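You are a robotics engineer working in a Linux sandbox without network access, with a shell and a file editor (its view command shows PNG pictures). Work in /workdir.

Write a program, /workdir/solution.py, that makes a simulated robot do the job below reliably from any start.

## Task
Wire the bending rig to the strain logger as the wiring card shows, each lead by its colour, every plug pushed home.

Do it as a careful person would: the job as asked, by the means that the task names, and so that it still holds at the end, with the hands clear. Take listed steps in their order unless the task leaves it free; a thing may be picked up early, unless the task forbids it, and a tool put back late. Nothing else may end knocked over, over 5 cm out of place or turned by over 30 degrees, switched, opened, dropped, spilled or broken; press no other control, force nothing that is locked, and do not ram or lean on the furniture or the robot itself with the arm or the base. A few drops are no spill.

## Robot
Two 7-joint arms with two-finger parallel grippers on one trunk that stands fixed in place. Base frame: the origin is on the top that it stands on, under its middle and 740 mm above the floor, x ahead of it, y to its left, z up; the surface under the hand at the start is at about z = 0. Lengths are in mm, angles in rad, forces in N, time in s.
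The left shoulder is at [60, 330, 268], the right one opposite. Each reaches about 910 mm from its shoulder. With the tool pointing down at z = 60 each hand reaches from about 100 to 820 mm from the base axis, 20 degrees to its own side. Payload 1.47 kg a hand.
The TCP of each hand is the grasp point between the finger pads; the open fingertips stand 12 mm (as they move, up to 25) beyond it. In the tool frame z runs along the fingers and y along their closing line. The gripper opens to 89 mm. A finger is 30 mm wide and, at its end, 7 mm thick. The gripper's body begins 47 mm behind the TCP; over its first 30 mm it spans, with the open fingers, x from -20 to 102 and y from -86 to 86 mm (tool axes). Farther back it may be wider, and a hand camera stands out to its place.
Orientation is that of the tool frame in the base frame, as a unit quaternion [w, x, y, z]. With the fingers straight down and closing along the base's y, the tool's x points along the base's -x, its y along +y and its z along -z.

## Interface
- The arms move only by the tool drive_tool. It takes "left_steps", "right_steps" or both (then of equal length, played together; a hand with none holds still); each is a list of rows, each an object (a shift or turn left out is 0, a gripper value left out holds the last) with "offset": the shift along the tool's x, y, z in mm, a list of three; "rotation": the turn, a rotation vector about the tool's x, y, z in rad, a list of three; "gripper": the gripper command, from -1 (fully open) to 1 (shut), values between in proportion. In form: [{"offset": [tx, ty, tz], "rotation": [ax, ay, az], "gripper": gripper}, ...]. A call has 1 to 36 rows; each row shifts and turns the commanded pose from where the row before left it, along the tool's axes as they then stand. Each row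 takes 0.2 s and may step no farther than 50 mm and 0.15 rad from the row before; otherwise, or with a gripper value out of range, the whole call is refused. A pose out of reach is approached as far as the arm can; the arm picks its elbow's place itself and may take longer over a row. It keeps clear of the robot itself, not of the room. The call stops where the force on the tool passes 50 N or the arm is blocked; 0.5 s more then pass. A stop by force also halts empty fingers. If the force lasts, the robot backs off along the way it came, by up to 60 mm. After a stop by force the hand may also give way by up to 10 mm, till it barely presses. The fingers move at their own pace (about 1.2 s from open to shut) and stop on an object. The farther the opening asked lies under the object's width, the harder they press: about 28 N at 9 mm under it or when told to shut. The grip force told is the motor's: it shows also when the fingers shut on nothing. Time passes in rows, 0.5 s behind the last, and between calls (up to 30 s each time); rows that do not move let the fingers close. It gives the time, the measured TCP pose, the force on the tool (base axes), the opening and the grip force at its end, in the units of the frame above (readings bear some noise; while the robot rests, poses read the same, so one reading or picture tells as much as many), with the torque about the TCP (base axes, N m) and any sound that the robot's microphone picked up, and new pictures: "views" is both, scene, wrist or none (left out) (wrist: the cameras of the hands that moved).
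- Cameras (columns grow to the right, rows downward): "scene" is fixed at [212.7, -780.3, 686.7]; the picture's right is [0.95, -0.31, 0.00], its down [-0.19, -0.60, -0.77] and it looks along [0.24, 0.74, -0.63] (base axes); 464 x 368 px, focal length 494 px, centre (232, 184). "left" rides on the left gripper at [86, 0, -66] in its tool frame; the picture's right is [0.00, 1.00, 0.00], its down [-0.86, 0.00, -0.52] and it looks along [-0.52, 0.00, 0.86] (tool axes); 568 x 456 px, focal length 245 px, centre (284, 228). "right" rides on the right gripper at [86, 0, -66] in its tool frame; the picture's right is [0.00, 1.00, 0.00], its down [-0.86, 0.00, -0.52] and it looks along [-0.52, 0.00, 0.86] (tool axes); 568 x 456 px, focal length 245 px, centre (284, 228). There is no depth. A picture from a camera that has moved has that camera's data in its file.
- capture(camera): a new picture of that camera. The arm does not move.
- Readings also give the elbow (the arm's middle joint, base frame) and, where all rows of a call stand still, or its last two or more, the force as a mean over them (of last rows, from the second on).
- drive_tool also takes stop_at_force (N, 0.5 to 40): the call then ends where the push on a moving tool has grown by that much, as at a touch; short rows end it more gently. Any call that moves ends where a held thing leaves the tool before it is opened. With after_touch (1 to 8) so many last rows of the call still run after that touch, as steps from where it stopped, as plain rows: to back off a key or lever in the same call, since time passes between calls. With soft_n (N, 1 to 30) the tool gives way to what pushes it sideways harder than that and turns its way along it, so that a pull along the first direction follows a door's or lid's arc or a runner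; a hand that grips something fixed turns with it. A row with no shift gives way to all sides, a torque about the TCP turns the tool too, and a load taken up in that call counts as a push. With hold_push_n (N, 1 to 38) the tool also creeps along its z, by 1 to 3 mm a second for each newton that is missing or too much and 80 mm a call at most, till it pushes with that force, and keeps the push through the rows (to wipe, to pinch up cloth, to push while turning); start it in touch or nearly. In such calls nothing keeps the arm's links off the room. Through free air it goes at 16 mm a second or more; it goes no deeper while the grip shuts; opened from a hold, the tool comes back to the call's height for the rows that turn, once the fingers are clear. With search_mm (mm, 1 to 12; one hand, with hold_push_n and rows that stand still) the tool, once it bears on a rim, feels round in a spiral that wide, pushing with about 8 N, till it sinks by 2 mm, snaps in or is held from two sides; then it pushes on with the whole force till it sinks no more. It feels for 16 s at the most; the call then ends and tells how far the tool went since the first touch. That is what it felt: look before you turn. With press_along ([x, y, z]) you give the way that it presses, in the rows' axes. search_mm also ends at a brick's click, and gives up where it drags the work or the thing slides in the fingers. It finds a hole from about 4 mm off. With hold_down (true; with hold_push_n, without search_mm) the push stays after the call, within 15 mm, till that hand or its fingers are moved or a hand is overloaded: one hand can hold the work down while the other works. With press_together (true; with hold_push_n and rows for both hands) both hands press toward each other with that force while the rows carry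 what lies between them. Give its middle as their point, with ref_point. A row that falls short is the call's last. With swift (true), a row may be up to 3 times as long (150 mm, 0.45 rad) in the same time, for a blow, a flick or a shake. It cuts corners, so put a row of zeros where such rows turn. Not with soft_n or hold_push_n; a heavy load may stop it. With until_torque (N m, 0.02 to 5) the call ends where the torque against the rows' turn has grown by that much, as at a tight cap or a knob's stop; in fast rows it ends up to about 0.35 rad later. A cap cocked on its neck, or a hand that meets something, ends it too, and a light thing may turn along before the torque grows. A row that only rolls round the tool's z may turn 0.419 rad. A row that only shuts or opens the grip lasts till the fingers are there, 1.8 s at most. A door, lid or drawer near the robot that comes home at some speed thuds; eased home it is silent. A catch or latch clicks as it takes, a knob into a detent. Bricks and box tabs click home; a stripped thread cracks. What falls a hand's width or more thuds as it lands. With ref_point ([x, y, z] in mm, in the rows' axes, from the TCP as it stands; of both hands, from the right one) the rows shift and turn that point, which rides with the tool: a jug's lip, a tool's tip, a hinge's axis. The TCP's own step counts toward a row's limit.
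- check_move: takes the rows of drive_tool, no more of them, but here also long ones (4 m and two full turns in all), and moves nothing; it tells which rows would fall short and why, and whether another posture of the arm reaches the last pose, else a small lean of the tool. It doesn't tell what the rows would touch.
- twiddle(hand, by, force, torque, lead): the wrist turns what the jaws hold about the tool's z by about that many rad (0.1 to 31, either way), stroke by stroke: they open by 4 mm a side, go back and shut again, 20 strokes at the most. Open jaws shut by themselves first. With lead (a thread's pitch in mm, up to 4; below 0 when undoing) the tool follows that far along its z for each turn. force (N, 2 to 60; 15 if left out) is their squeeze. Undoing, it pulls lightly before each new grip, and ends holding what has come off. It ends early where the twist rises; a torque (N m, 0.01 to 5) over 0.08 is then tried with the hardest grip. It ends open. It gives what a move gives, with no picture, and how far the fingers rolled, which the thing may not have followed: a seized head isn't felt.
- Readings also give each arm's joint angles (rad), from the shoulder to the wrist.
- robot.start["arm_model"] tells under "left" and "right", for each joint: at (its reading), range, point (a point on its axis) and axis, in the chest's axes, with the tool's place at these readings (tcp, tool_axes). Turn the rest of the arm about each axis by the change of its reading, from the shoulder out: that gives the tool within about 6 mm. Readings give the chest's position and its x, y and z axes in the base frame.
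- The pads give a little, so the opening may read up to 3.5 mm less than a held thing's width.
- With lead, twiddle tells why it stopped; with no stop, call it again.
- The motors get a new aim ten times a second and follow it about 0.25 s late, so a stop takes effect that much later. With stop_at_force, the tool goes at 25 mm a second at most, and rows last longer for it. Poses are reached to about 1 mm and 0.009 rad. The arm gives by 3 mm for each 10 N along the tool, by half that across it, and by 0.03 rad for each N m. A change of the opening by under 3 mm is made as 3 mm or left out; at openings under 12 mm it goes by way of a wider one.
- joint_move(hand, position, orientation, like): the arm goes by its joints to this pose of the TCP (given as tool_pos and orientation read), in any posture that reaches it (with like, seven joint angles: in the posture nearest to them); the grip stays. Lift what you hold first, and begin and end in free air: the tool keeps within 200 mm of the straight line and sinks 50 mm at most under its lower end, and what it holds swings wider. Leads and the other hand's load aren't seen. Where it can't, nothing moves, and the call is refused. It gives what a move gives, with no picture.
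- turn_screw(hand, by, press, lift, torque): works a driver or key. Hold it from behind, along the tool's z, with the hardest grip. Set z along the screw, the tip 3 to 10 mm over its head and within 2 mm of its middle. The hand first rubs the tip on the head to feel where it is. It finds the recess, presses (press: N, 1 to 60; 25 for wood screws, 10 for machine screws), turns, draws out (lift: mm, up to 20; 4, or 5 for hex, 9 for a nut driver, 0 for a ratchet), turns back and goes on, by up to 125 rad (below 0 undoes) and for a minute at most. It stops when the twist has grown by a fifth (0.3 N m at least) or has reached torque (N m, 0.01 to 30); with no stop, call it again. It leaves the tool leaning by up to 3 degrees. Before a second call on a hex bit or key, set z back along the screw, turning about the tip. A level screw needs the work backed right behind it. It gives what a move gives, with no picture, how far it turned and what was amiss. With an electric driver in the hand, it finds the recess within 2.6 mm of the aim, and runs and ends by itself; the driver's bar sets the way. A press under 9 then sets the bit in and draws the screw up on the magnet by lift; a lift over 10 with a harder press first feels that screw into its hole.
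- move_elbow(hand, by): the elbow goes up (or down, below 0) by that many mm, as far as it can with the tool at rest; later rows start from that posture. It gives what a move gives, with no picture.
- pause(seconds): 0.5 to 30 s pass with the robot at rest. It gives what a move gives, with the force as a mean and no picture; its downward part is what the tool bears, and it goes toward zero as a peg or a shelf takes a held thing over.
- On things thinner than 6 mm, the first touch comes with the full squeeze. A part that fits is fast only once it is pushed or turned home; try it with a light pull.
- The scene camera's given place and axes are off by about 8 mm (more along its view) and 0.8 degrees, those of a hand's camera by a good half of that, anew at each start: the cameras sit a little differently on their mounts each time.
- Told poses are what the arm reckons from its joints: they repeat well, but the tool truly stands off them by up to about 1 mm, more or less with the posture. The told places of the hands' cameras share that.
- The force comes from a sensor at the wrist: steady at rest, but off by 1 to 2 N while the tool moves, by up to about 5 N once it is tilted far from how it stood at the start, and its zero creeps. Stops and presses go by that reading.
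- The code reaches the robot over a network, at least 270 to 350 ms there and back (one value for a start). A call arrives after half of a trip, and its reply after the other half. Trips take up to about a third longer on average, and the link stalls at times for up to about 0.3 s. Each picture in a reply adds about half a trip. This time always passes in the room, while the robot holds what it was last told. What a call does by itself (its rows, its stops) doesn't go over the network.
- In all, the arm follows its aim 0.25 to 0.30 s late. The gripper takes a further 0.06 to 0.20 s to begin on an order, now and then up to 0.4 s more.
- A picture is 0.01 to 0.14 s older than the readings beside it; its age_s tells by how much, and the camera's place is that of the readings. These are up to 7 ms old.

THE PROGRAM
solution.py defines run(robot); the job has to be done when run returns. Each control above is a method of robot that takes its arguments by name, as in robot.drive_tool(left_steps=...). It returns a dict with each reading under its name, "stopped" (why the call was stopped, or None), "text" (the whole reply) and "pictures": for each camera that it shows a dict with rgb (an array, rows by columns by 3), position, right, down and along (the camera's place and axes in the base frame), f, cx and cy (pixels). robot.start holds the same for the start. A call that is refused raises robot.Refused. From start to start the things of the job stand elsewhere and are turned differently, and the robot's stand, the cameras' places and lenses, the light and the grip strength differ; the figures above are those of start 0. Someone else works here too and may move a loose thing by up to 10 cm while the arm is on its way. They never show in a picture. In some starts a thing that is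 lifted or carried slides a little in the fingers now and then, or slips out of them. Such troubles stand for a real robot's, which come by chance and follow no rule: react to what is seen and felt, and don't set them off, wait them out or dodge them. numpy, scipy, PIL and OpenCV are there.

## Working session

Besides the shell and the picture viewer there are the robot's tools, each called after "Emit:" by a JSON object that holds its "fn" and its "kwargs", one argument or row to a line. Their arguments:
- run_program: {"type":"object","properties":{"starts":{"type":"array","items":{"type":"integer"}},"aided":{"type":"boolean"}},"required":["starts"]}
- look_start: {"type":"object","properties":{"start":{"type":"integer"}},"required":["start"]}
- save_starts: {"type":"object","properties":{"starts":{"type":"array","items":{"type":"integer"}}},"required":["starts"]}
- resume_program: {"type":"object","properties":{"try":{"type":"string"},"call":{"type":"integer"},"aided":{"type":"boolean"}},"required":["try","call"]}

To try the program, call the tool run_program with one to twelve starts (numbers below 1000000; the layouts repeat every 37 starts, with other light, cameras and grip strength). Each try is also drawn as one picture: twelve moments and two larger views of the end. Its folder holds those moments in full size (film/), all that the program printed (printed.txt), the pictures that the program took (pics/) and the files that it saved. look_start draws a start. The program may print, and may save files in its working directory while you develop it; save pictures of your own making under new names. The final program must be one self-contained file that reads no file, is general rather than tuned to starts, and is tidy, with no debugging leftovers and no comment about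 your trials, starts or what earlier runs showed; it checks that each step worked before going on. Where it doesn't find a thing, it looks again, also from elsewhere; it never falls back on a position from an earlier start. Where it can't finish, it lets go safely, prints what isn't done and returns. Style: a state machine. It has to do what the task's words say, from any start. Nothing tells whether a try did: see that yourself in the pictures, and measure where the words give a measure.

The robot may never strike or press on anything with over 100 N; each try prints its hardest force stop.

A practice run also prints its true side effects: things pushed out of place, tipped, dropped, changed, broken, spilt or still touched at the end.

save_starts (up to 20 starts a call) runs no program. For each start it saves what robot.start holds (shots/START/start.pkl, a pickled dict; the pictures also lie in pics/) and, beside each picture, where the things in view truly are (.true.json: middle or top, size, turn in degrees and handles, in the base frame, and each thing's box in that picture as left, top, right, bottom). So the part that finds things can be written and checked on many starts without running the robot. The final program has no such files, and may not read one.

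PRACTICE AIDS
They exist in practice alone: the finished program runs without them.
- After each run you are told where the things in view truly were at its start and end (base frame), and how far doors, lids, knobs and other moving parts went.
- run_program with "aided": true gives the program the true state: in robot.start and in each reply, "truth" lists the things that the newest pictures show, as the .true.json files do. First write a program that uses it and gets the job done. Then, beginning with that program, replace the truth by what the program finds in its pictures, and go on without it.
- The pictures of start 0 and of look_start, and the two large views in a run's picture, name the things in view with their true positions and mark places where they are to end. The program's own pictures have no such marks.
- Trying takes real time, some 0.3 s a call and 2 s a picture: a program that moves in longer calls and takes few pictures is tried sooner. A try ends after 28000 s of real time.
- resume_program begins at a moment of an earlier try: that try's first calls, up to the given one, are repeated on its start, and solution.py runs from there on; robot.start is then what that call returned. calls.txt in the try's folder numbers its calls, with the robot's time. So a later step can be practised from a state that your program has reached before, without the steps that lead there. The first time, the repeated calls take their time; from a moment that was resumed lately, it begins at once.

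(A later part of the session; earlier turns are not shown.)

```bash
cd /workdir && cat parts/30_plugs.py
```

```text
# ---------------------------------------------------------------- plugs and cords

HUES = {"red": (-25, 10.5), "orange": (10.5, 34), "yellow": (34, 85), "green": (110, 175), "blue": (195, 255)}
COLOURS = (*HUES, "white")
CORD_STRIDE = 6.0       # between the points of a traced cord


def colour_maps(rgb):
    """For each lead colour a picture in which that colour stands out bright."""
    rgb = blur(rgb, 0.5) + 3
    level = rgb.mean(axis=2)
    light = 0.45 * np.log(level + 10) - 0.2 * np.log(285 - level)
    tint = rgb / level[..., None]
    greyish = (np.ptp(tint, axis=2) < 0.3) & (level > 60) & (level < 235)
    bleached = (rgb[..., 0] > 250) & (rgb[..., 2] > 0.62 * rgb[..., 1])     # in full sun orange turns yellow
    if greyish.any():
        rgb = rgb / np.median(tint[greyish], axis=0)
    hue = (cv2.cvtColor(rgb / 255, cv2.COLOR_RGB2HSV)[..., 0] + 60) % 360 - 60
    hue[bleached & (hue < 55)] *= 0.66
    strength = np.ptp(rgb, axis=2) / (rgb.max(axis=2) + 40)
    maps = {colour: strength * ((hue > low) & (hue <= high)) for colour, (low, high) in HUES.items()}
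    plain = cv2.erode(((strength < 0.13) & (level > 50)).astype(np.float32), disc(1))
    filling = (blur(light * plain, 4) + 1e-3 * light) / (blur(plain, 4) + 1e-3)
    return {**maps, "white": np.where(plain > 0, light, np.minimum(filling, light + 0.25) - 0.02)}


@dataclass
class Plug:
    """The middle of a plug's barrel and the way that its pin points."""
    centre: np.ndarray
    axis: np.ndarray
    score: float = 0.0

    @property
    def yaw(self):
        return np.arctan2(self.axis[1], self.axis[0])

    def along(self, distance):
        return self.centre + np.multiply.outer(distance, self.axis)

    def distance(self, points):
        along = (points - self.centre) @ self.axis
        radial = np.linalg.norm(points - self.along(along), axis=-1)
        q = np.stack([along, radial], axis=-1)
        return np.minimum(block_distance(q, (-BARREL_END, -99), (BARREL_END, PLUG_RADIUS)),
                          block_distance(q, (-BOOT_END, -99), (PIN_TIP, 3)))

    def corners(self):
        across = leftward(self.yaw)
        return np.array([self.along(a) + b * across + c * np.cross(self.axis, across)
                         for a, b, c in itertools.product((-BOOT_END, BARREL_END), (-8, 8), (-8, 8))])


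def outline_probes(step):
    """Pairs of points just in and outside a plug's outline, four pairs for each of its parts.

    A point is (along the axis, sideways, bulge of a rim).
    """
    flank = np.array([2.0, 5.5, 9.0, 12.5])
    parts = [[((end * a, side * (PLUG_RADIUS - step), 0), (end * a, side * (PLUG_RADIUS + step), 0)) for a in flank]
             for end in (1, -1) for side in (1, -1)]
    for end, sideways in ((1, (-4.6, -3.2, 3.2, 4.6)), (-1, (-5.9, -5.2, 5.2, 5.9))):
        parts.append([tuple((end * (BARREL_END + out * 1.3 * step), s, end * np.sqrt(PLUG_RADIUS ** 2 - s * s))
                            for out in (-1, 1)) for s in sideways])
    parts.append([((a, side * 2, 0), (a, side * 14, 0)) for a in (-8, 8) for side in (1, -1)])
    parts.append([((a, 0, -2), (a - 3, side * 8, -2)) for a in (-20, -23) for side in (1, -1)])
    parts.append([((a, 0, 0), (a, side * 5.5, 0)) for a in (-31, -37) for side in (1, -1)])
    return np.array(parts)


def plug_evidence(view, colour, centres, axes, step):
    """How clearly each part of the outline shows (-1 to 1), for many supposed plugs at once."""
    sight = unit(centres - view.pos)
    sideways = unit(np.cross(axes, sight))
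    bulge = np.cross(axes, sideways) * np.sign(np.sum(axes * sight, axis=1, keepdims=True))
    probes = outline_probes(step)
    points = centres[:, None] + probes.reshape(-1, 3) @ np.stack([axes, sideways, bulge], axis=1)
    pixels = view.project(points).reshape(len(centres), *probes.shape[:3], 2)
    values = read_pixels(view.colours[colour], pixels)
    rise = (values[..., 0] - values[..., 1]) * view.within(pixels).all(axis=-1)
    return (rise / (np.abs(rise) + 0.08)).mean(axis=2)


def outline_merit(view, colour, centres, axes, step=None):
    """The mean evidence, in which the weakest parts count double."""
    parts = plug_evidence(view, colour, centres, axes, step or 1.2 * max(view.grain(centres[0]), 1))
    return np.sort(parts, axis=1) @ np.array([2, 2, 2, 1, 1, 1, 1, 1, 1]) / 12


def climb(merit, start, steps, rounds):
    """Pattern search for the highest merit, which is asked of many trial vectors at once."""
    best, steps = np.asarray(start, float), np.asarray(steps, float)
    moves = np.array(list(itertools.product((0, -1, 1), repeat=len(best))))
    for _ in range(rounds):
        merits = merit(best + moves * steps)
        if merits.argmax() == 0:
            steps = steps / 2
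        else:
            best = best + moves[merits.argmax()] * steps
    return best, merits.max()


def follow_cord(view, colour, plug, length):
    """Points along the cord that leaves a lying plug, and how clearly it shows at each."""
    bends = deg([0, -7, 7, -15, 15])
    ways = plug.along(np.array([[-BOOT_END]]))
    shown, yaws, totals = np.zeros((1, 0)), np.array([plug.yaw + np.pi]), np.zeros(1)
    for count in range(int(length / CORD_STRIDE)):
        parent = np.repeat(np.arange(len(ways)), len(bends))
        bend = np.tile(bends, len(ways))
        yaws = yaws[parent] + bend
        points = ways[parent, -1] + CORD_STRIDE * heading(yaws)
        points[:, 2] = max(PLUG_RADIUS - 0.5 * count, CORD_RADIUS + 1)
        sideways = unit(np.cross(heading(yaws), points - view.pos)) * (CORD_RADIUS + 1.5 * view.grain(points[0]))
        pixels = view.project(points[:, None] + sideways[:, None] * np.array([[0], [1], [-1]]))
        values = read_pixels(view.colours[colour], pixels)
        ridge = np.maximum(values[:, 0] - values[:, 1:].max(axis=1), 0)
        ridge = np.where(view.within(pixels).all(axis=1), ridge / (ridge + 0.05), 0.3)
        totals = totals[parent] + ridge - 1.5 * bend ** 2
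        keep = np.argsort(-totals)[:40]
        ways = np.concatenate([ways[parent], points[:, None]], axis=1)[keep]
        shown = np.column_stack([shown[parent], ridge])[keep]
        yaws, totals = yaws[keep], totals[keep]
    return ways[0, 1:], shown[0]


def pin_evidence(view, plug):
    """How clearly a thin line, bright or dark, continues the barrel (0 to 1)."""
    sideways = unit(np.cross(plug.axis, plug.centre - view.pos))
    step = 1.2 + view.grain(plug.centre)
    across = np.add.outer([-0.8, 0, 0.8], [0, step, -step])
    points = plug.along(np.arange(20.0, 28.0))[:, None, None] + across[..., None] * sideways
    values = np.log(view.sample(view.rgb, points).mean(axis=-1) + 20)
    rises = values[..., :1] - values[..., 1:]
    line = np.maximum(np.maximum(rises.min(axis=2), -rises.max(axis=2)).max(axis=1), 0)
    return (line / (line + 0.08)).mean()


def lying_plugs(view, colour, solids, middle, reach):
    """Plugs of one colour that lie within reach of middle, the clearest first."""
    x, y = np.meshgrid(np.arange(max(middle[0] - reach, 40), min(middle[0] + reach, 640), 2.0),
                       np.arange(middle[1] - reach, middle[1] + reach, 2.0))
    grid = np.dstack([x, y, np.full_like(x, PLUG_RADIUS)])
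    free = view.sample(view.unhidden * ~view.cover(solids, 1), grid) > 0.99
    free &= np.hypot(x - SHOULDER[0], np.abs(y) - SHOULDER[1]) > FOOT_RADIUS
    flat = view.sample(view.colours[colour], grid)
    if colour == "white":
        slopes = np.array(np.gradient(blur(flat, 0.6))) * cv2.erode(free.astype(np.uint8), disc(2))
        slopes /= np.hypot(*slopes) + 0.03
        blobs = -blur(np.gradient(slopes[0], axis=0) + np.gradient(slopes[1], axis=1), 2.0)
        rows, cols = peaks(blobs * free, 3, 0.02, 50)
    else:
        rows, cols = peaks(blur(cv2.morphologyEx(flat, cv2.MORPH_OPEN, disc(2)) * free, 2.0) * free, 5, 0.06, 8)

    def merit(trials, step=None):
        centres = np.column_stack([trials[:, :2], np.full(len(trials), PLUG_RADIUS)])
        return outline_merit(view, colour, centres, heading(trials[:, 2]), step)

    offsets = np.array([[*(along * heading(yaw) + side * leftward(yaw))[:2], yaw]
                        for yaw in np.arange(30) * deg(12) for along in (-10, -5, 0, 5, 10) for side in (-1.5, 1.5)])
    rough = []
    for spot in grid[rows, cols]:
        trials = offsets + [*spot[:2], 0]
        merits = merit(trials, 2.5)
        rough.append((merits.max(), trials[merits.argmax()]))
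    found = []
    for _, start in sorted(rough, key=lambda entry: -entry[0])[:7]:
        for flip in (0, np.pi):
            best, outline = climb(merit, start + [0, 0, flip], (1.5, 1.5, deg(5)), 12)
            if outline > 0.15:
                plug = Plug(np.r_[best[:2], PLUG_RADIUS], heading(best[2]))
                cord, beyond = (follow_cord(view, colour, each, 60)[1].mean()
                                for each in (plug, Plug(plug.along(4), -plug.axis)))
                plug.score = (min(0.55 * outline + 0.3 * cord + 0.15 * pin_evidence(view, plug), outline + 0.1 * cord)
                              - 0.5 * max(beyond - 0.33, 0))
                found.append(plug)
    return distinct(sorted(found, key=lambda plug: -plug.score))


def distinct(plugs):
    kept = []
    for plug in plugs:
        if all(np.linalg.norm(plug.centre - other.centre) > 25 for other in kept):
            kept.append(plug)
    return kept


def rim_merit(view, centres, axes, step=0.8):
    """How well edges in the picture match the rims of barrel and boot, for supposed plugs seen from behind."""
    top, flanks = np.linspace(-75, 75, 16), np.r_[np.linspace(95, 135, 8), np.linspace(-135, -95, 8)]
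    angles = deg([top, top, flanks, top, top])[..., None]
    stations = np.array([BARREL_END, -BARREL_END, -BARREL_END, -BARREL_END, -BOOT_END])[:, None, None]
    radii = np.array([7, 6.9, 6.35, 4.6, 3])[:, None, None]
    centres, axes = centres[:, None, None], axes[..., None, None, :]
    sideways = unit(np.cross(axes, centres - view.pos))
    facing = np.cross(axes, sideways)
    rim, onward = (view.project(centres + stations * axes + radii * (np.sin(a) * sideways + np.cos(a) * facing))
                   for a in (angles, angles + 0.01))
    normal = unit(onward - rim)[..., ::-1] * [step, -step]
    edge = np.linalg.norm(read_pixels(view.logs, rim + normal) - read_pixels(view.logs, rim - normal), axis=-1)
    return (edge / (edge + 0.3)).mean(axis=2) @ [0.3, 0.2, 0.25, 0.12, 0.13]


def plug_colour(view, plug):
    """The colour of a plug, from the well-lit ends of its barrel and boot."""
    points = plug.along(np.array([-25.0, -23.0, 11.0, 13.0])) + np.outer([2, 2, 6, 6], UP)
    shares = {colour: view.sample(view.colours[colour], points).mean() for colour in HUES}
    return max(shares, key=shares.get) if max(shares.values()) > 0.13 else "white"


def fouled(view, colour, plug):
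    """Whether the cord of another lead lies on a held plug's barrel or hangs on its pin."""
    _, sideways, down = view.tool.axes.T
    across = np.linspace(-5, 5, 9)[:, None]
    barrel, pin = (plug.along(np.arange(*stretch))[:, None] + across * sideways for stretch in ((-14, 14), (16, 29)))
    barrel, pin = barrel - np.sqrt(PLUG_RADIUS ** 2 - across ** 2) * down, pin - 3 * down
    rgb = view.sample(view.rgb, barrel)
    level = rgb.mean(axis=-1)
    whitish = (np.ptp(rgb, axis=-1) < 0.22 * rgb.max(axis=-1)) & (level > 1.3 * np.median(level))
    return (colour != "white" and whitish.mean() > 0.15
            or any((view.sample(view.colours[hue], part) > 0.22).mean() > share
                   for hue in HUES if hue != colour for part, share in ((barrel, 0.15), (pin, 0.07))))


def socketed_plug(view, colour, seat):
    """The plug in a socket, which stands out from its seat if it is not home; None if there is none."""
    gaps, aside = (grid.ravel() for grid in np.meshgrid(np.arange(-3, 12, 0.25), np.arange(-1.5, 2, 0.5)))
    centres = seat.along(-gaps) + np.outer(aside, leftward(seat.yaw))
    centre = centres[rim_merit(view, centres, seat.axis).argmax()]
    score = plug_evidence(view, colour, centre[None], seat.axis[None], 1.2)[0, :8].mean()
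    return Plug(centre, seat.axis, score) if score > 0.3 else None


def held_plug(view, expected):
    """The plug between the fingers, in the tool frame; it may have slid or tipped since it was taken."""
    def placed(trials):
        pitch = trials[..., 3]
        return trials[..., :3], np.stack([-np.cos(pitch), 0 * pitch, np.sin(pitch)], axis=-1)

    def merit(trials, step=0.8):
        centres, axes = placed(trials)
        strain = np.log1p(((trials - start) / [1.5, 1, 1.5, deg(4)]) ** 2).sum(axis=1)
        return rim_merit(view, view.tool.to_base(centres), axes @ view.tool.axes.T, step) - 0.012 * strain

    start = np.r_[expected.centre, np.arcsin(expected.axis[2])]
    trials = start + list(itertools.product(np.arange(-15, 16, 1.5), [0], range(-6, 6), deg(range(-15, 25, 3))))
    rough = trials[np.argsort(-merit(trials, 1.2))[:8]]
    best, score = max((climb(merit, trial, (0.7, 0.4, 0.5, deg(2)), 25) for trial in rough), key=lambda fit: fit[1])
    return Plug(*placed(best), score)
```

```bash
cd /workdir && cat parts/45_bench.py
```

```text
# ---------------------------------------------------------------- planning

P_POCKET, P_ARCH, P_BOX, P_COL, P_ROOM = 25, 4, 78, 195, 50
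GRIP_LEAN = deg(4)                              # keeps the hand's body off the logger
GRIP_POINT = np.array([-7.0, 0.0, 20.0])        # where the barrel's middle sits in the fingers
BOOT_GRIP_POINT = np.array([-32.5, 0.0, 18.0])  # the same, when they hold the boot behind it
GRIP_WIDTH = {"barrel": 2 * PLUG_RADIUS, "ends": 2 * BARREL_END, "cord": 2 * CORD_RADIUS}


@dataclass(eq=False)
class End:
    """One end of a lead and the socket that it belongs in."""
    colour: str
    instrument: Instrument
    socket: int
    hand: str               # the one on the instrument's side
    socketed: bool = False  # its pin is in the socket
    home: bool = False      # and it is pushed all the way
    plug: Plug = None       # where it was last seen lying
    presses: int = 0        # on its boot, since it was put in

    def seat(self):
        inward = self.instrument.inward
        return Plug(self.instrument.socket(self.socket) - BARREL_END * inward, inward)

    def gap(self, centre):
        """How far a plug with its middle there is from being home."""
        return (self.seat().centre - centre) @ self.instrument.inward


@dataclass(eq=False)
class Grasp:
    """A hold on a plug's barrel, on the barrel's two ends or on the cord behind it."""
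    end: End
    kind: str
    hand: str
    pose: Pose
    opening: float
    cost: float
    behind: float = 0.0     # how far along the lead from the plug's middle
    taken: Plug = None      # the plug in the tool frame, as it was when the fingers shut
    plug: Plug = None       # and as it is now believed to be
    tilt: float = None      # of the hand about the plug, at the socket
    tries: int = 0          # to find the hole

    @property
    def spot(self):
        return self.pose.to_base(FINGERTIP * UP) * FLAT

    def pose_for(self, centre, yaw, tilt=0.0):
        """The pose that puts the held plug there, level."""
        lean = np.arctan2(self.plug.axis[2], -self.plug.axis[0])
        return Pose.placing(self.plug.centre, centre, tool_axes(yaw, lean, tilt))


def wrist_turn(hand, yaw):
    """The tool's yaw, counted from the middle of what that wrist can turn."""
    return wrap(yaw - SIDE[hand] * np.pi / 2)


def shoulder_distance(hand, points):
    return np.hypot(points[..., 0] - SHOULDER[0], points[..., 1] - SIDE[hand] * SHOULDER[1])


def comfortable(hand, pose):
    """Whether the pose is well clear of the arm's joint limits, of the trunk and of both columns."""
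    points = pose.to_base([(0, 0, -150), (100, 0, -80), (0, 0, FINGERTIP)])
    wrist, camera, tips = shoulder_distance(hand, points)
    return (180 < wrist < 720 and camera > 115 and tips > 95 and points[0, 0] > 95
            and shoulder_distance(OTHER[hand], points[0]) > 200 and abs(wrist_turn(hand, pose.yaw)) < deg(112))


def detours(grasp, moves):
    """The stages of each move of a grasp: along a straight line, but bent round that arm's column."""
    stages = np.multiply.outer(np.linspace(0, 1, 9), moves)
    outward = grasp.spot + stages - [SHOULDER[0], SIDE[grasp.hand] * SHOULDER[1], 0]
    distances = np.linalg.norm(outward, axis=-1, keepdims=True)
    least = np.minimum(np.linspace(distances[0], distances[-1], 9), 195)
    return (stages + np.maximum(least - distances, 0) * unit(outward))[1:]


def wrist_room(hand, seat, tilt):
    """About how far the last joint is from its stop, which it meets when the hand points away from the shoulder."""
    bearing = np.arctan2(seat.centre[1] - SIDE[hand] * SHOULDER[1], seat.centre[0] - SHOULDER[0])
    return SIDE[hand] * (seat.yaw - bearing - 2 * tilt)


def level_distance(points, line):
    """From each point to the nearest point of a line, as seen from above."""
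    return np.linalg.norm(points[..., None, :2] - line[:, :2], axis=-1).min(axis=-1, initial=999)


def enclosed(points, line):
    """Whether each point lies within the line, closed end to end, as seen from above."""
    outline = line[:, :2].astype(np.float32)
    return np.array([cv2.pointPolygonTest(outline, point[:2].tolist(), False) > 0 for point in points])


class Bench:
    """What is known of the things on the table, and the choice of grasps and places among them."""

    def __init__(self):
        self.instruments = {}
        self.ends = []
        self.views = []
        self.missed = []    # grasps that did not work
        self.order = ()     # the colours of the leads still to do

    def lead(self, colour):
        return [end for end in self.ends if end.colour == colour]

    def partner(self, end):
        return next(other for other in self.lead(end.colour) if other is not end)

    def seated(self, but=None):
        return [end.seat() for end in self.ends if end.socketed and end is not but]

    def lying(self, but):
        return [end.plug for end in self.ends if end.plug and end is not but]

    def free_sockets(self, instrument):
        return [end.socket for end in self.ends if end.instrument is instrument and not end.socketed]

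    def solids(self):
        return ([block for each in self.instruments.values() for block in each.corners()]
                + [plug.corners() for plug in self.seated()])

    def in_place(self, instrument):
        """Whether any of the latest views shows the instrument's labels or its plugs where they should be."""
        ends = [end for end in self.ends if end.instrument is instrument and end.socketed]
        return any(track(view, replace(instrument), self.free_sockets(instrument))
                   or 2 * sum(bool(socketed_plug(view, end.colour, end.seat())) for end in ends) > len(ends)
                   for view in self.views)

    def arch(self, colour):
        """Points along the bow that a lead makes in front of the instruments once both its plugs are in."""
        a, b = (end.seat() for end in self.lead(colour))
        t = np.linspace(0, 1, 50)
        blend = np.column_stack([(1 - t) ** 3, 3 * t * (1 - t) ** 2, 3 * t * t * (1 - t), t ** 3])
        for reach in range(40, 400, 10):
            bow = blend @ [*a.along([-BOOT_END, -reach]), *b.along([-reach, -BOOT_END])]
            if np.linalg.norm(np.diff(bow, axis=0), axis=1).sum() > CORD_LENGTH - 10:
                break
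        return np.array([a.centre, *bow, b.centre])

    def finished(self):
        return [colour for colour in COLOURS if all(end.socketed for end in self.lead(colour))]

    def earlier(self, colour):
        """The leads that will be finished when that one's turn comes."""
        return [*self.finished(), *itertools.takewhile(lambda other: other != colour, self.order)]

    def arches(self):
        return np.reshape([self.arch(colour) for colour in self.finished()], (-1, 3))

    def overhang(self, centres, colours):
        """How much the bows of these leads would hinder a grasp in each of the places."""
        return np.max([0 * centres[:, 0], *(np.maximum(46 - level_distance(centres, arch), 0) + P_POCKET * enclosed(centres, arch)
                                            for arch in map(self.arch, colours))], axis=0)

    def covered(self, end, colour):
        """Whether that lead's bow would hinder taking this end's plug, or shifting it if it lies badly."""
        centres = end.plug.centre[None]
        room = 36 + min(self.cramping(end, centres, end.plug.yaw)[0], P_ROOM)
        return level_distance(centres, self.arch(colour))[0] < room or enclosed(centres, self.arch(colour))[0]

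    def behind_instruments(self, point):
        return min(self.instruments.values(), key=lambda each: each.distance(point)).local(point)[0] > 105

    def instrument_distance(self, points):
        return np.min([each.distance(points) for each in self.instruments.values()], axis=0, initial=999)

    @staticmethod
    def plug_clearance(pose, opening, plugs):
        if not plugs:
            return 999.0
        stations, radii = np.array([(-22, 4), (-10, 7.5), (-3, 7), (3, 7), (10, 7.5), (21, 1.5), (27, 1.5)]).T
        points = pose.to_tool([plug.along(stations) for plug in plugs])
        return min((block_distance(points, low, high) - radii).min() for low, high in gripper_blocks(opening))

    def clearance(self, pose, opening, but=None):
        """The room between the hand and all that is fixed: the instruments and the plugs in them."""
        return min(self.instrument_distance(pose.to_base(gripper_surface(round(opening)))).min(),
                   self.plug_clearance(pose, opening, self.seated(but)))

    def tilts(self, end, hand):
        """Tilts of the hand at that end's socket, the best for its wrist and the other instrument's corner first."""
        seat = end.seat()

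        def cost(tilt):
            pose = Pose.placing(GRIP_POINT, seat.along(-6), tool_axes(seat.yaw, GRIP_LEAN, tilt))
            lacking = max(4 - self.clearance(pose, 26, but=end), 0)
            return abs(tilt) + 2 * max(deg(22) - wrist_room(hand, seat, tilt), 0) + 0.3 * lacking

        return sorted(deg(np.arange(-25, 26, 5)), key=cost)

    # ------------------------------------------------------------ grasps

    def other_leads(self, colour, points):
        """Whether every view that shows a point has a lead of another colour there."""
        taken, shown = np.ones(points.shape[:-1], bool), np.zeros(points.shape[:-1], bool)
        for view in self.views:
            visible = view.sample(view.unhidden, points) > 0.99
            taken &= (view.sample(view.other_leads[colour], points) > 0.3) | ~visible
            shown |= visible
        return taken & shown

    def clutter(self, colour, footprints):
        """For each footprint, the shares of it with other cords on the table and in the air."""
        points = footprints[:, :, None] * FLAT + np.outer([3, 14, 22, 30, 38, 46], UP)
        taken = self.other_leads(colour, points)
        return taken[..., 0].mean(axis=1), taken[..., 1:].any(axis=-1).mean(axis=1)

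    def rated(self, end, kind, options):
        """The options (hand, pose, opening, cost, ...) that have room, as grasps, the best first."""
        grasps, arches = [], self.arches()
        for hand, pose, opening, cost, *more in options:
            if not comfortable(hand, pose) or min(self.clearance(pose.shifted(lift * UP), opening)
                                                  for lift in (0, 15, 30)) < 4:
                continue
            between = np.linspace(-opening / 2, opening / 2, 8)
            under = np.outer([-1, 1], opening / 2 + np.linspace(1, 7, 4)).ravel()
            low, high = self.clutter(end.colour, pose.to_base(
                [[(x, y, FINGERTIP) for x in np.linspace(-15, 15, 11) for y in strip] for strip in (between, under)]))
            tangle = low @ {"barrel": (6, 4), "ends": (0.5, 0.5), "cord": (25, 10)}[kind] + high @ (10, 4)
            cost += tangle * (2.5 if level_distance(pose.pos, arches) < 45 else 1)
            cost += 0.5 * max(2 - self.plug_clearance(pose, opening, self.lying(but=end)), 0)
            cost += 2 * sum(miss.kind == kind and np.linalg.norm(miss.pose.pos - pose.pos) < 20 for miss in self.missed)
            grasps.append(Grasp(end, kind, hand, pose, opening, cost, *more))
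        return sorted(grasps, key=lambda grasp: grasp.cost)

    def barrel_grasps(self, end):
        """Grasps from which the plug can be pushed in: across the barrel, the camera behind it."""
        axes = tool_axes(end.plug.yaw, GRIP_LEAN)
        return self.rated(end, "barrel", [
            (hand, Pose.placing(GRIP_POINT + [along, aside, 0], end.plug.centre, axes), opening,
             cost + 0.1 * abs(along) + 1.5 * (hand != end.hand))
            for hand in HANDS for along in (0, -4)
            for opening, aside, cost in ((26, 0, 0), (23, 1.5, 0.1), (23, -1.5, 0.1), (20, 0, 0.3))])

    def end_grasps(self, end):
        """Grasps along the plug, for which the hand needs little room beside it."""
        return self.rated(end, "ends", [
            (hand, Pose.placing(np.array([aside, 0, FINGERTIP + 1]), end.plug.centre,
                                tool_axes(end.plug.yaw + way * np.pi / 2, deg(lean))), 42,
             1 + 0.03 * abs(lean) + 0.05 * abs(aside) + (hand != end.hand))
            for hand in HANDS for way in (1, -1) for lean, aside in (*itertools.product((0, 12, 24, -12), (0, -6)), (34, 4))])

    def cord_grasps(self, end):
        """Pinches of the cord where it shows plainly."""
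        traces = [follow_cord(view, end.colour, end.plug, 320) for view in self.views]
        points, shown = max(traces, key=lambda found: found[1].mean() + found[1][:10].mean())
        options = []
        for k in range(5, len(points) - 3, 2):
            if shown[k - 3:k + 4].min() > 0.45 and shown[:k].mean() > 0.5:
                run = points[k - 3] - points[k + 3]
                middle = points[k - 2:k + 3].mean(axis=0) * FLAT
                options += [(hand, Pose.placing(FINGERTIP * UP, middle, tool_axes(np.arctan2(run[1], run[0]) + flip)),
                             18, 2 + 0.02 * k + 0.3 * (hand != end.hand), BOOT_END + (k + 1) * CORD_STRIDE)
                            for hand in HANDS for flip in (0, np.pi)]
        return self.rated(end, "cord", options)

    # ------------------------------------------------------------ places

    def cramping(self, end, centres, yaws):
        """How much room the hand would lack to take that end's plug by its barrel in each of these places."""
        cameras = centres - 95 * heading(yaws) + 65 * UP
        return np.maximum([2 * (P_BOX - self.instrument_distance(centres)), 2 * (45 - self.instrument_distance(cameras)),
                           0.3 * (70 + end.instrument.local(centres)[:, 0]), P_COL - shoulder_distance(end.hand, centres),
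                           0.3 * (170 - centres[:, 0]), -0.5 * SIDE[end.hand] * centres[:, 1]], 0).sum(axis=0)

    def place_costs(self, end, centres, yaws):
        """How awkward these places would be for that end's plug, with the other leads counted in."""
        centres = centres * FLAT + PLUG_RADIUS * UP
        spots = np.array([(a, b) for a in np.linspace(-27, 15, 8) for b in np.linspace(-22, 22, 11)])
        low, high = self.clutter(end.colour, centres[:, None] + spots[:, :1] * heading(yaws)[:, None]
                                 + spots[:, 1:] * leftward(yaws)[:, None])
        crowding = sum(np.maximum(2 * (32 - plug.distance(centres)), 0) for plug in self.lying(but=end))
        return (self.cramping(end, centres, yaws) + self.overhang(centres, self.earlier(end.colour))
                + crowding + 90 * low + 120 * high)

    def dangers(self, end, centres):
        """How near these places are to an instrument's foot or side, the robot, the table's edge or a finished lead."""
        return np.maximum([3 * (28 - self.instrument_distance(centres)), 15 + end.instrument.local(centres)[:, 0],
                           165 - shoulder_distance(end.hand, centres), 115 - centres[:, 0],
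                           3 * (np.abs(centres[:, 1]) - 475), P_ARCH * (32 - level_distance(centres, self.arches()))], 0).sum(axis=0)

    def awkwardness(self, end):
        centres = end.plug.centre[None]
        return (self.place_costs(end, centres, np.array([end.plug.yaw])) + self.dangers(end, centres))[0]

    def plan_order(self, urgency):
        """Orders the leads, each with its urgency, so that the least shifting keeps loose plugs from under the bows.

        A lead's two plugs can be moved toward the instruments one by one, but along the lead only together.
        """
        sideways, forward = np.mgrid[-180:181:15, -120:121:15]
        moves = np.column_stack([forward.ravel(), sideways.ravel(), np.zeros(forward.size)])
        effort = 6 * (sideways != 0) + 0.05 * np.abs(sideways) + 12 * (forward != 0) + 0.1 * np.abs(forward)
        costs, overhangs = {}, {}
        for end in (end for end in self.ends if end.plug):
            centres = end.plug.centre + moves
            costs[end] = effort.ravel() + self.cramping(end, centres, end.plug.yaw) + self.dangers(end, centres)
            overhangs[end] = {colour: self.overhang(centres, [colour]) for colour in COLOURS}

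        @lru_cache(maxsize=None)
        def trouble(colour, earlier):
            totals = [costs[end] + np.max([0 * costs[end], *map(overhangs[end].get, earlier)], axis=0)
                      for end in self.lead(colour) if end.plug]
            return np.reshape(totals, (-1, *effort.shape)).min(axis=2).sum(axis=0).min()

        finished, planned = frozenset(self.finished()), tuple(colour for colour in self.order if colour in urgency)
        self.order = min(itertools.permutations(urgency), key=lambda order: 10 * (order != planned) + sum(
            trouble(colour, finished.union(order[:rank])) + rank * urgency[colour] for rank, colour in enumerate(order)))

    @staticmethod
    def outcomes(end, grasp, moves):
        """Where that end's plug comes to lie, and how turned, for each move of a grasp; and how far it is pushed.

        A short piece of cord is stiff. A long one draws the plug after it once taut, and pushes it only if straight.
        """
        start = end.plug.centre * FLAT
        distance = np.linalg.norm(start - grasp.spot)
        length = max(grasp.behind if end is grasp.end else LEAD_LENGTH - grasp.behind, distance)
        stiff = np.clip((200 - length) / 170, 0, 1)
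        trail = start - grasp.spot - moves
        pulled = np.maximum(np.linalg.norm(trail, axis=1) - length, 0) * (1 - stiff)
        pushed = np.maximum(distance - np.linalg.norm(trail, axis=1), 0) * (1 - stiff)
        shove = 0.6 * np.exp((distance - length) / 25) * unit(start - grasp.spot)
        pointing = end.plug.axis + pulled[:, None] / 60 * unit(trail)
        return (start + stiff * moves - pulled[:, None] * unit(trail) + np.outer(pushed, shove),
                np.arctan2(pointing[:, 1], pointing[:, 0]), pushed)

    def best_shift(self, grasp, target):
        """The move of a grasp on a lead that leaves the target's plug in the best place, and what is gained by it."""
        moves = np.array([0 * UP, *(length * heading(deg(way)) for length in (*range(24, 120, 10), *range(130, 290, 20))
                                    for way in range(0, 360, 12))])
        costs = np.zeros(len(moves))
        for end in self.lead(target.colour):
            if end.plug:
                centres, yaws, pushed = self.outcomes(end, grasp, moves)
                awkward = self.place_costs(end, centres, yaws)
                costs += awkward if end is target else 0.6 * np.minimum(awkward, 60)
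                costs += 0.2 * pushed + self.dangers(end, centres)
            elif end.socketed:
                spans = np.linalg.norm(grasp.spot + moves - end.seat().centre, axis=1)
                costs[spans > max(LEAD_LENGTH - 60 - grasp.behind, spans[0])] = np.inf
        efforts = (0.14 * np.linalg.norm(moves, axis=1) + 18 * self.crosses_arch(grasp, moves)
                   + 0.5 * self.overhang(grasp.spot + moves, self.finished()))
        for k in np.argsort(costs + efforts)[:np.isfinite(costs).sum()]:
            if k and all(comfortable(grasp.hand, pose) and self.clearance(pose, grasp.opening) > 4
                         for pose in map(grasp.pose.shifted, detours(grasp, moves[k]))):
                return moves[k], costs[0] - costs[k]
        return 0 * UP, -np.inf

    def crosses_arch(self, grasp, moves):
        """Whether the fingers would sweep a finished lead on each of these moves."""
        return level_distance(grasp.spot + detours(grasp, moves)[1:], self.arches()).min(axis=0) < 30
```

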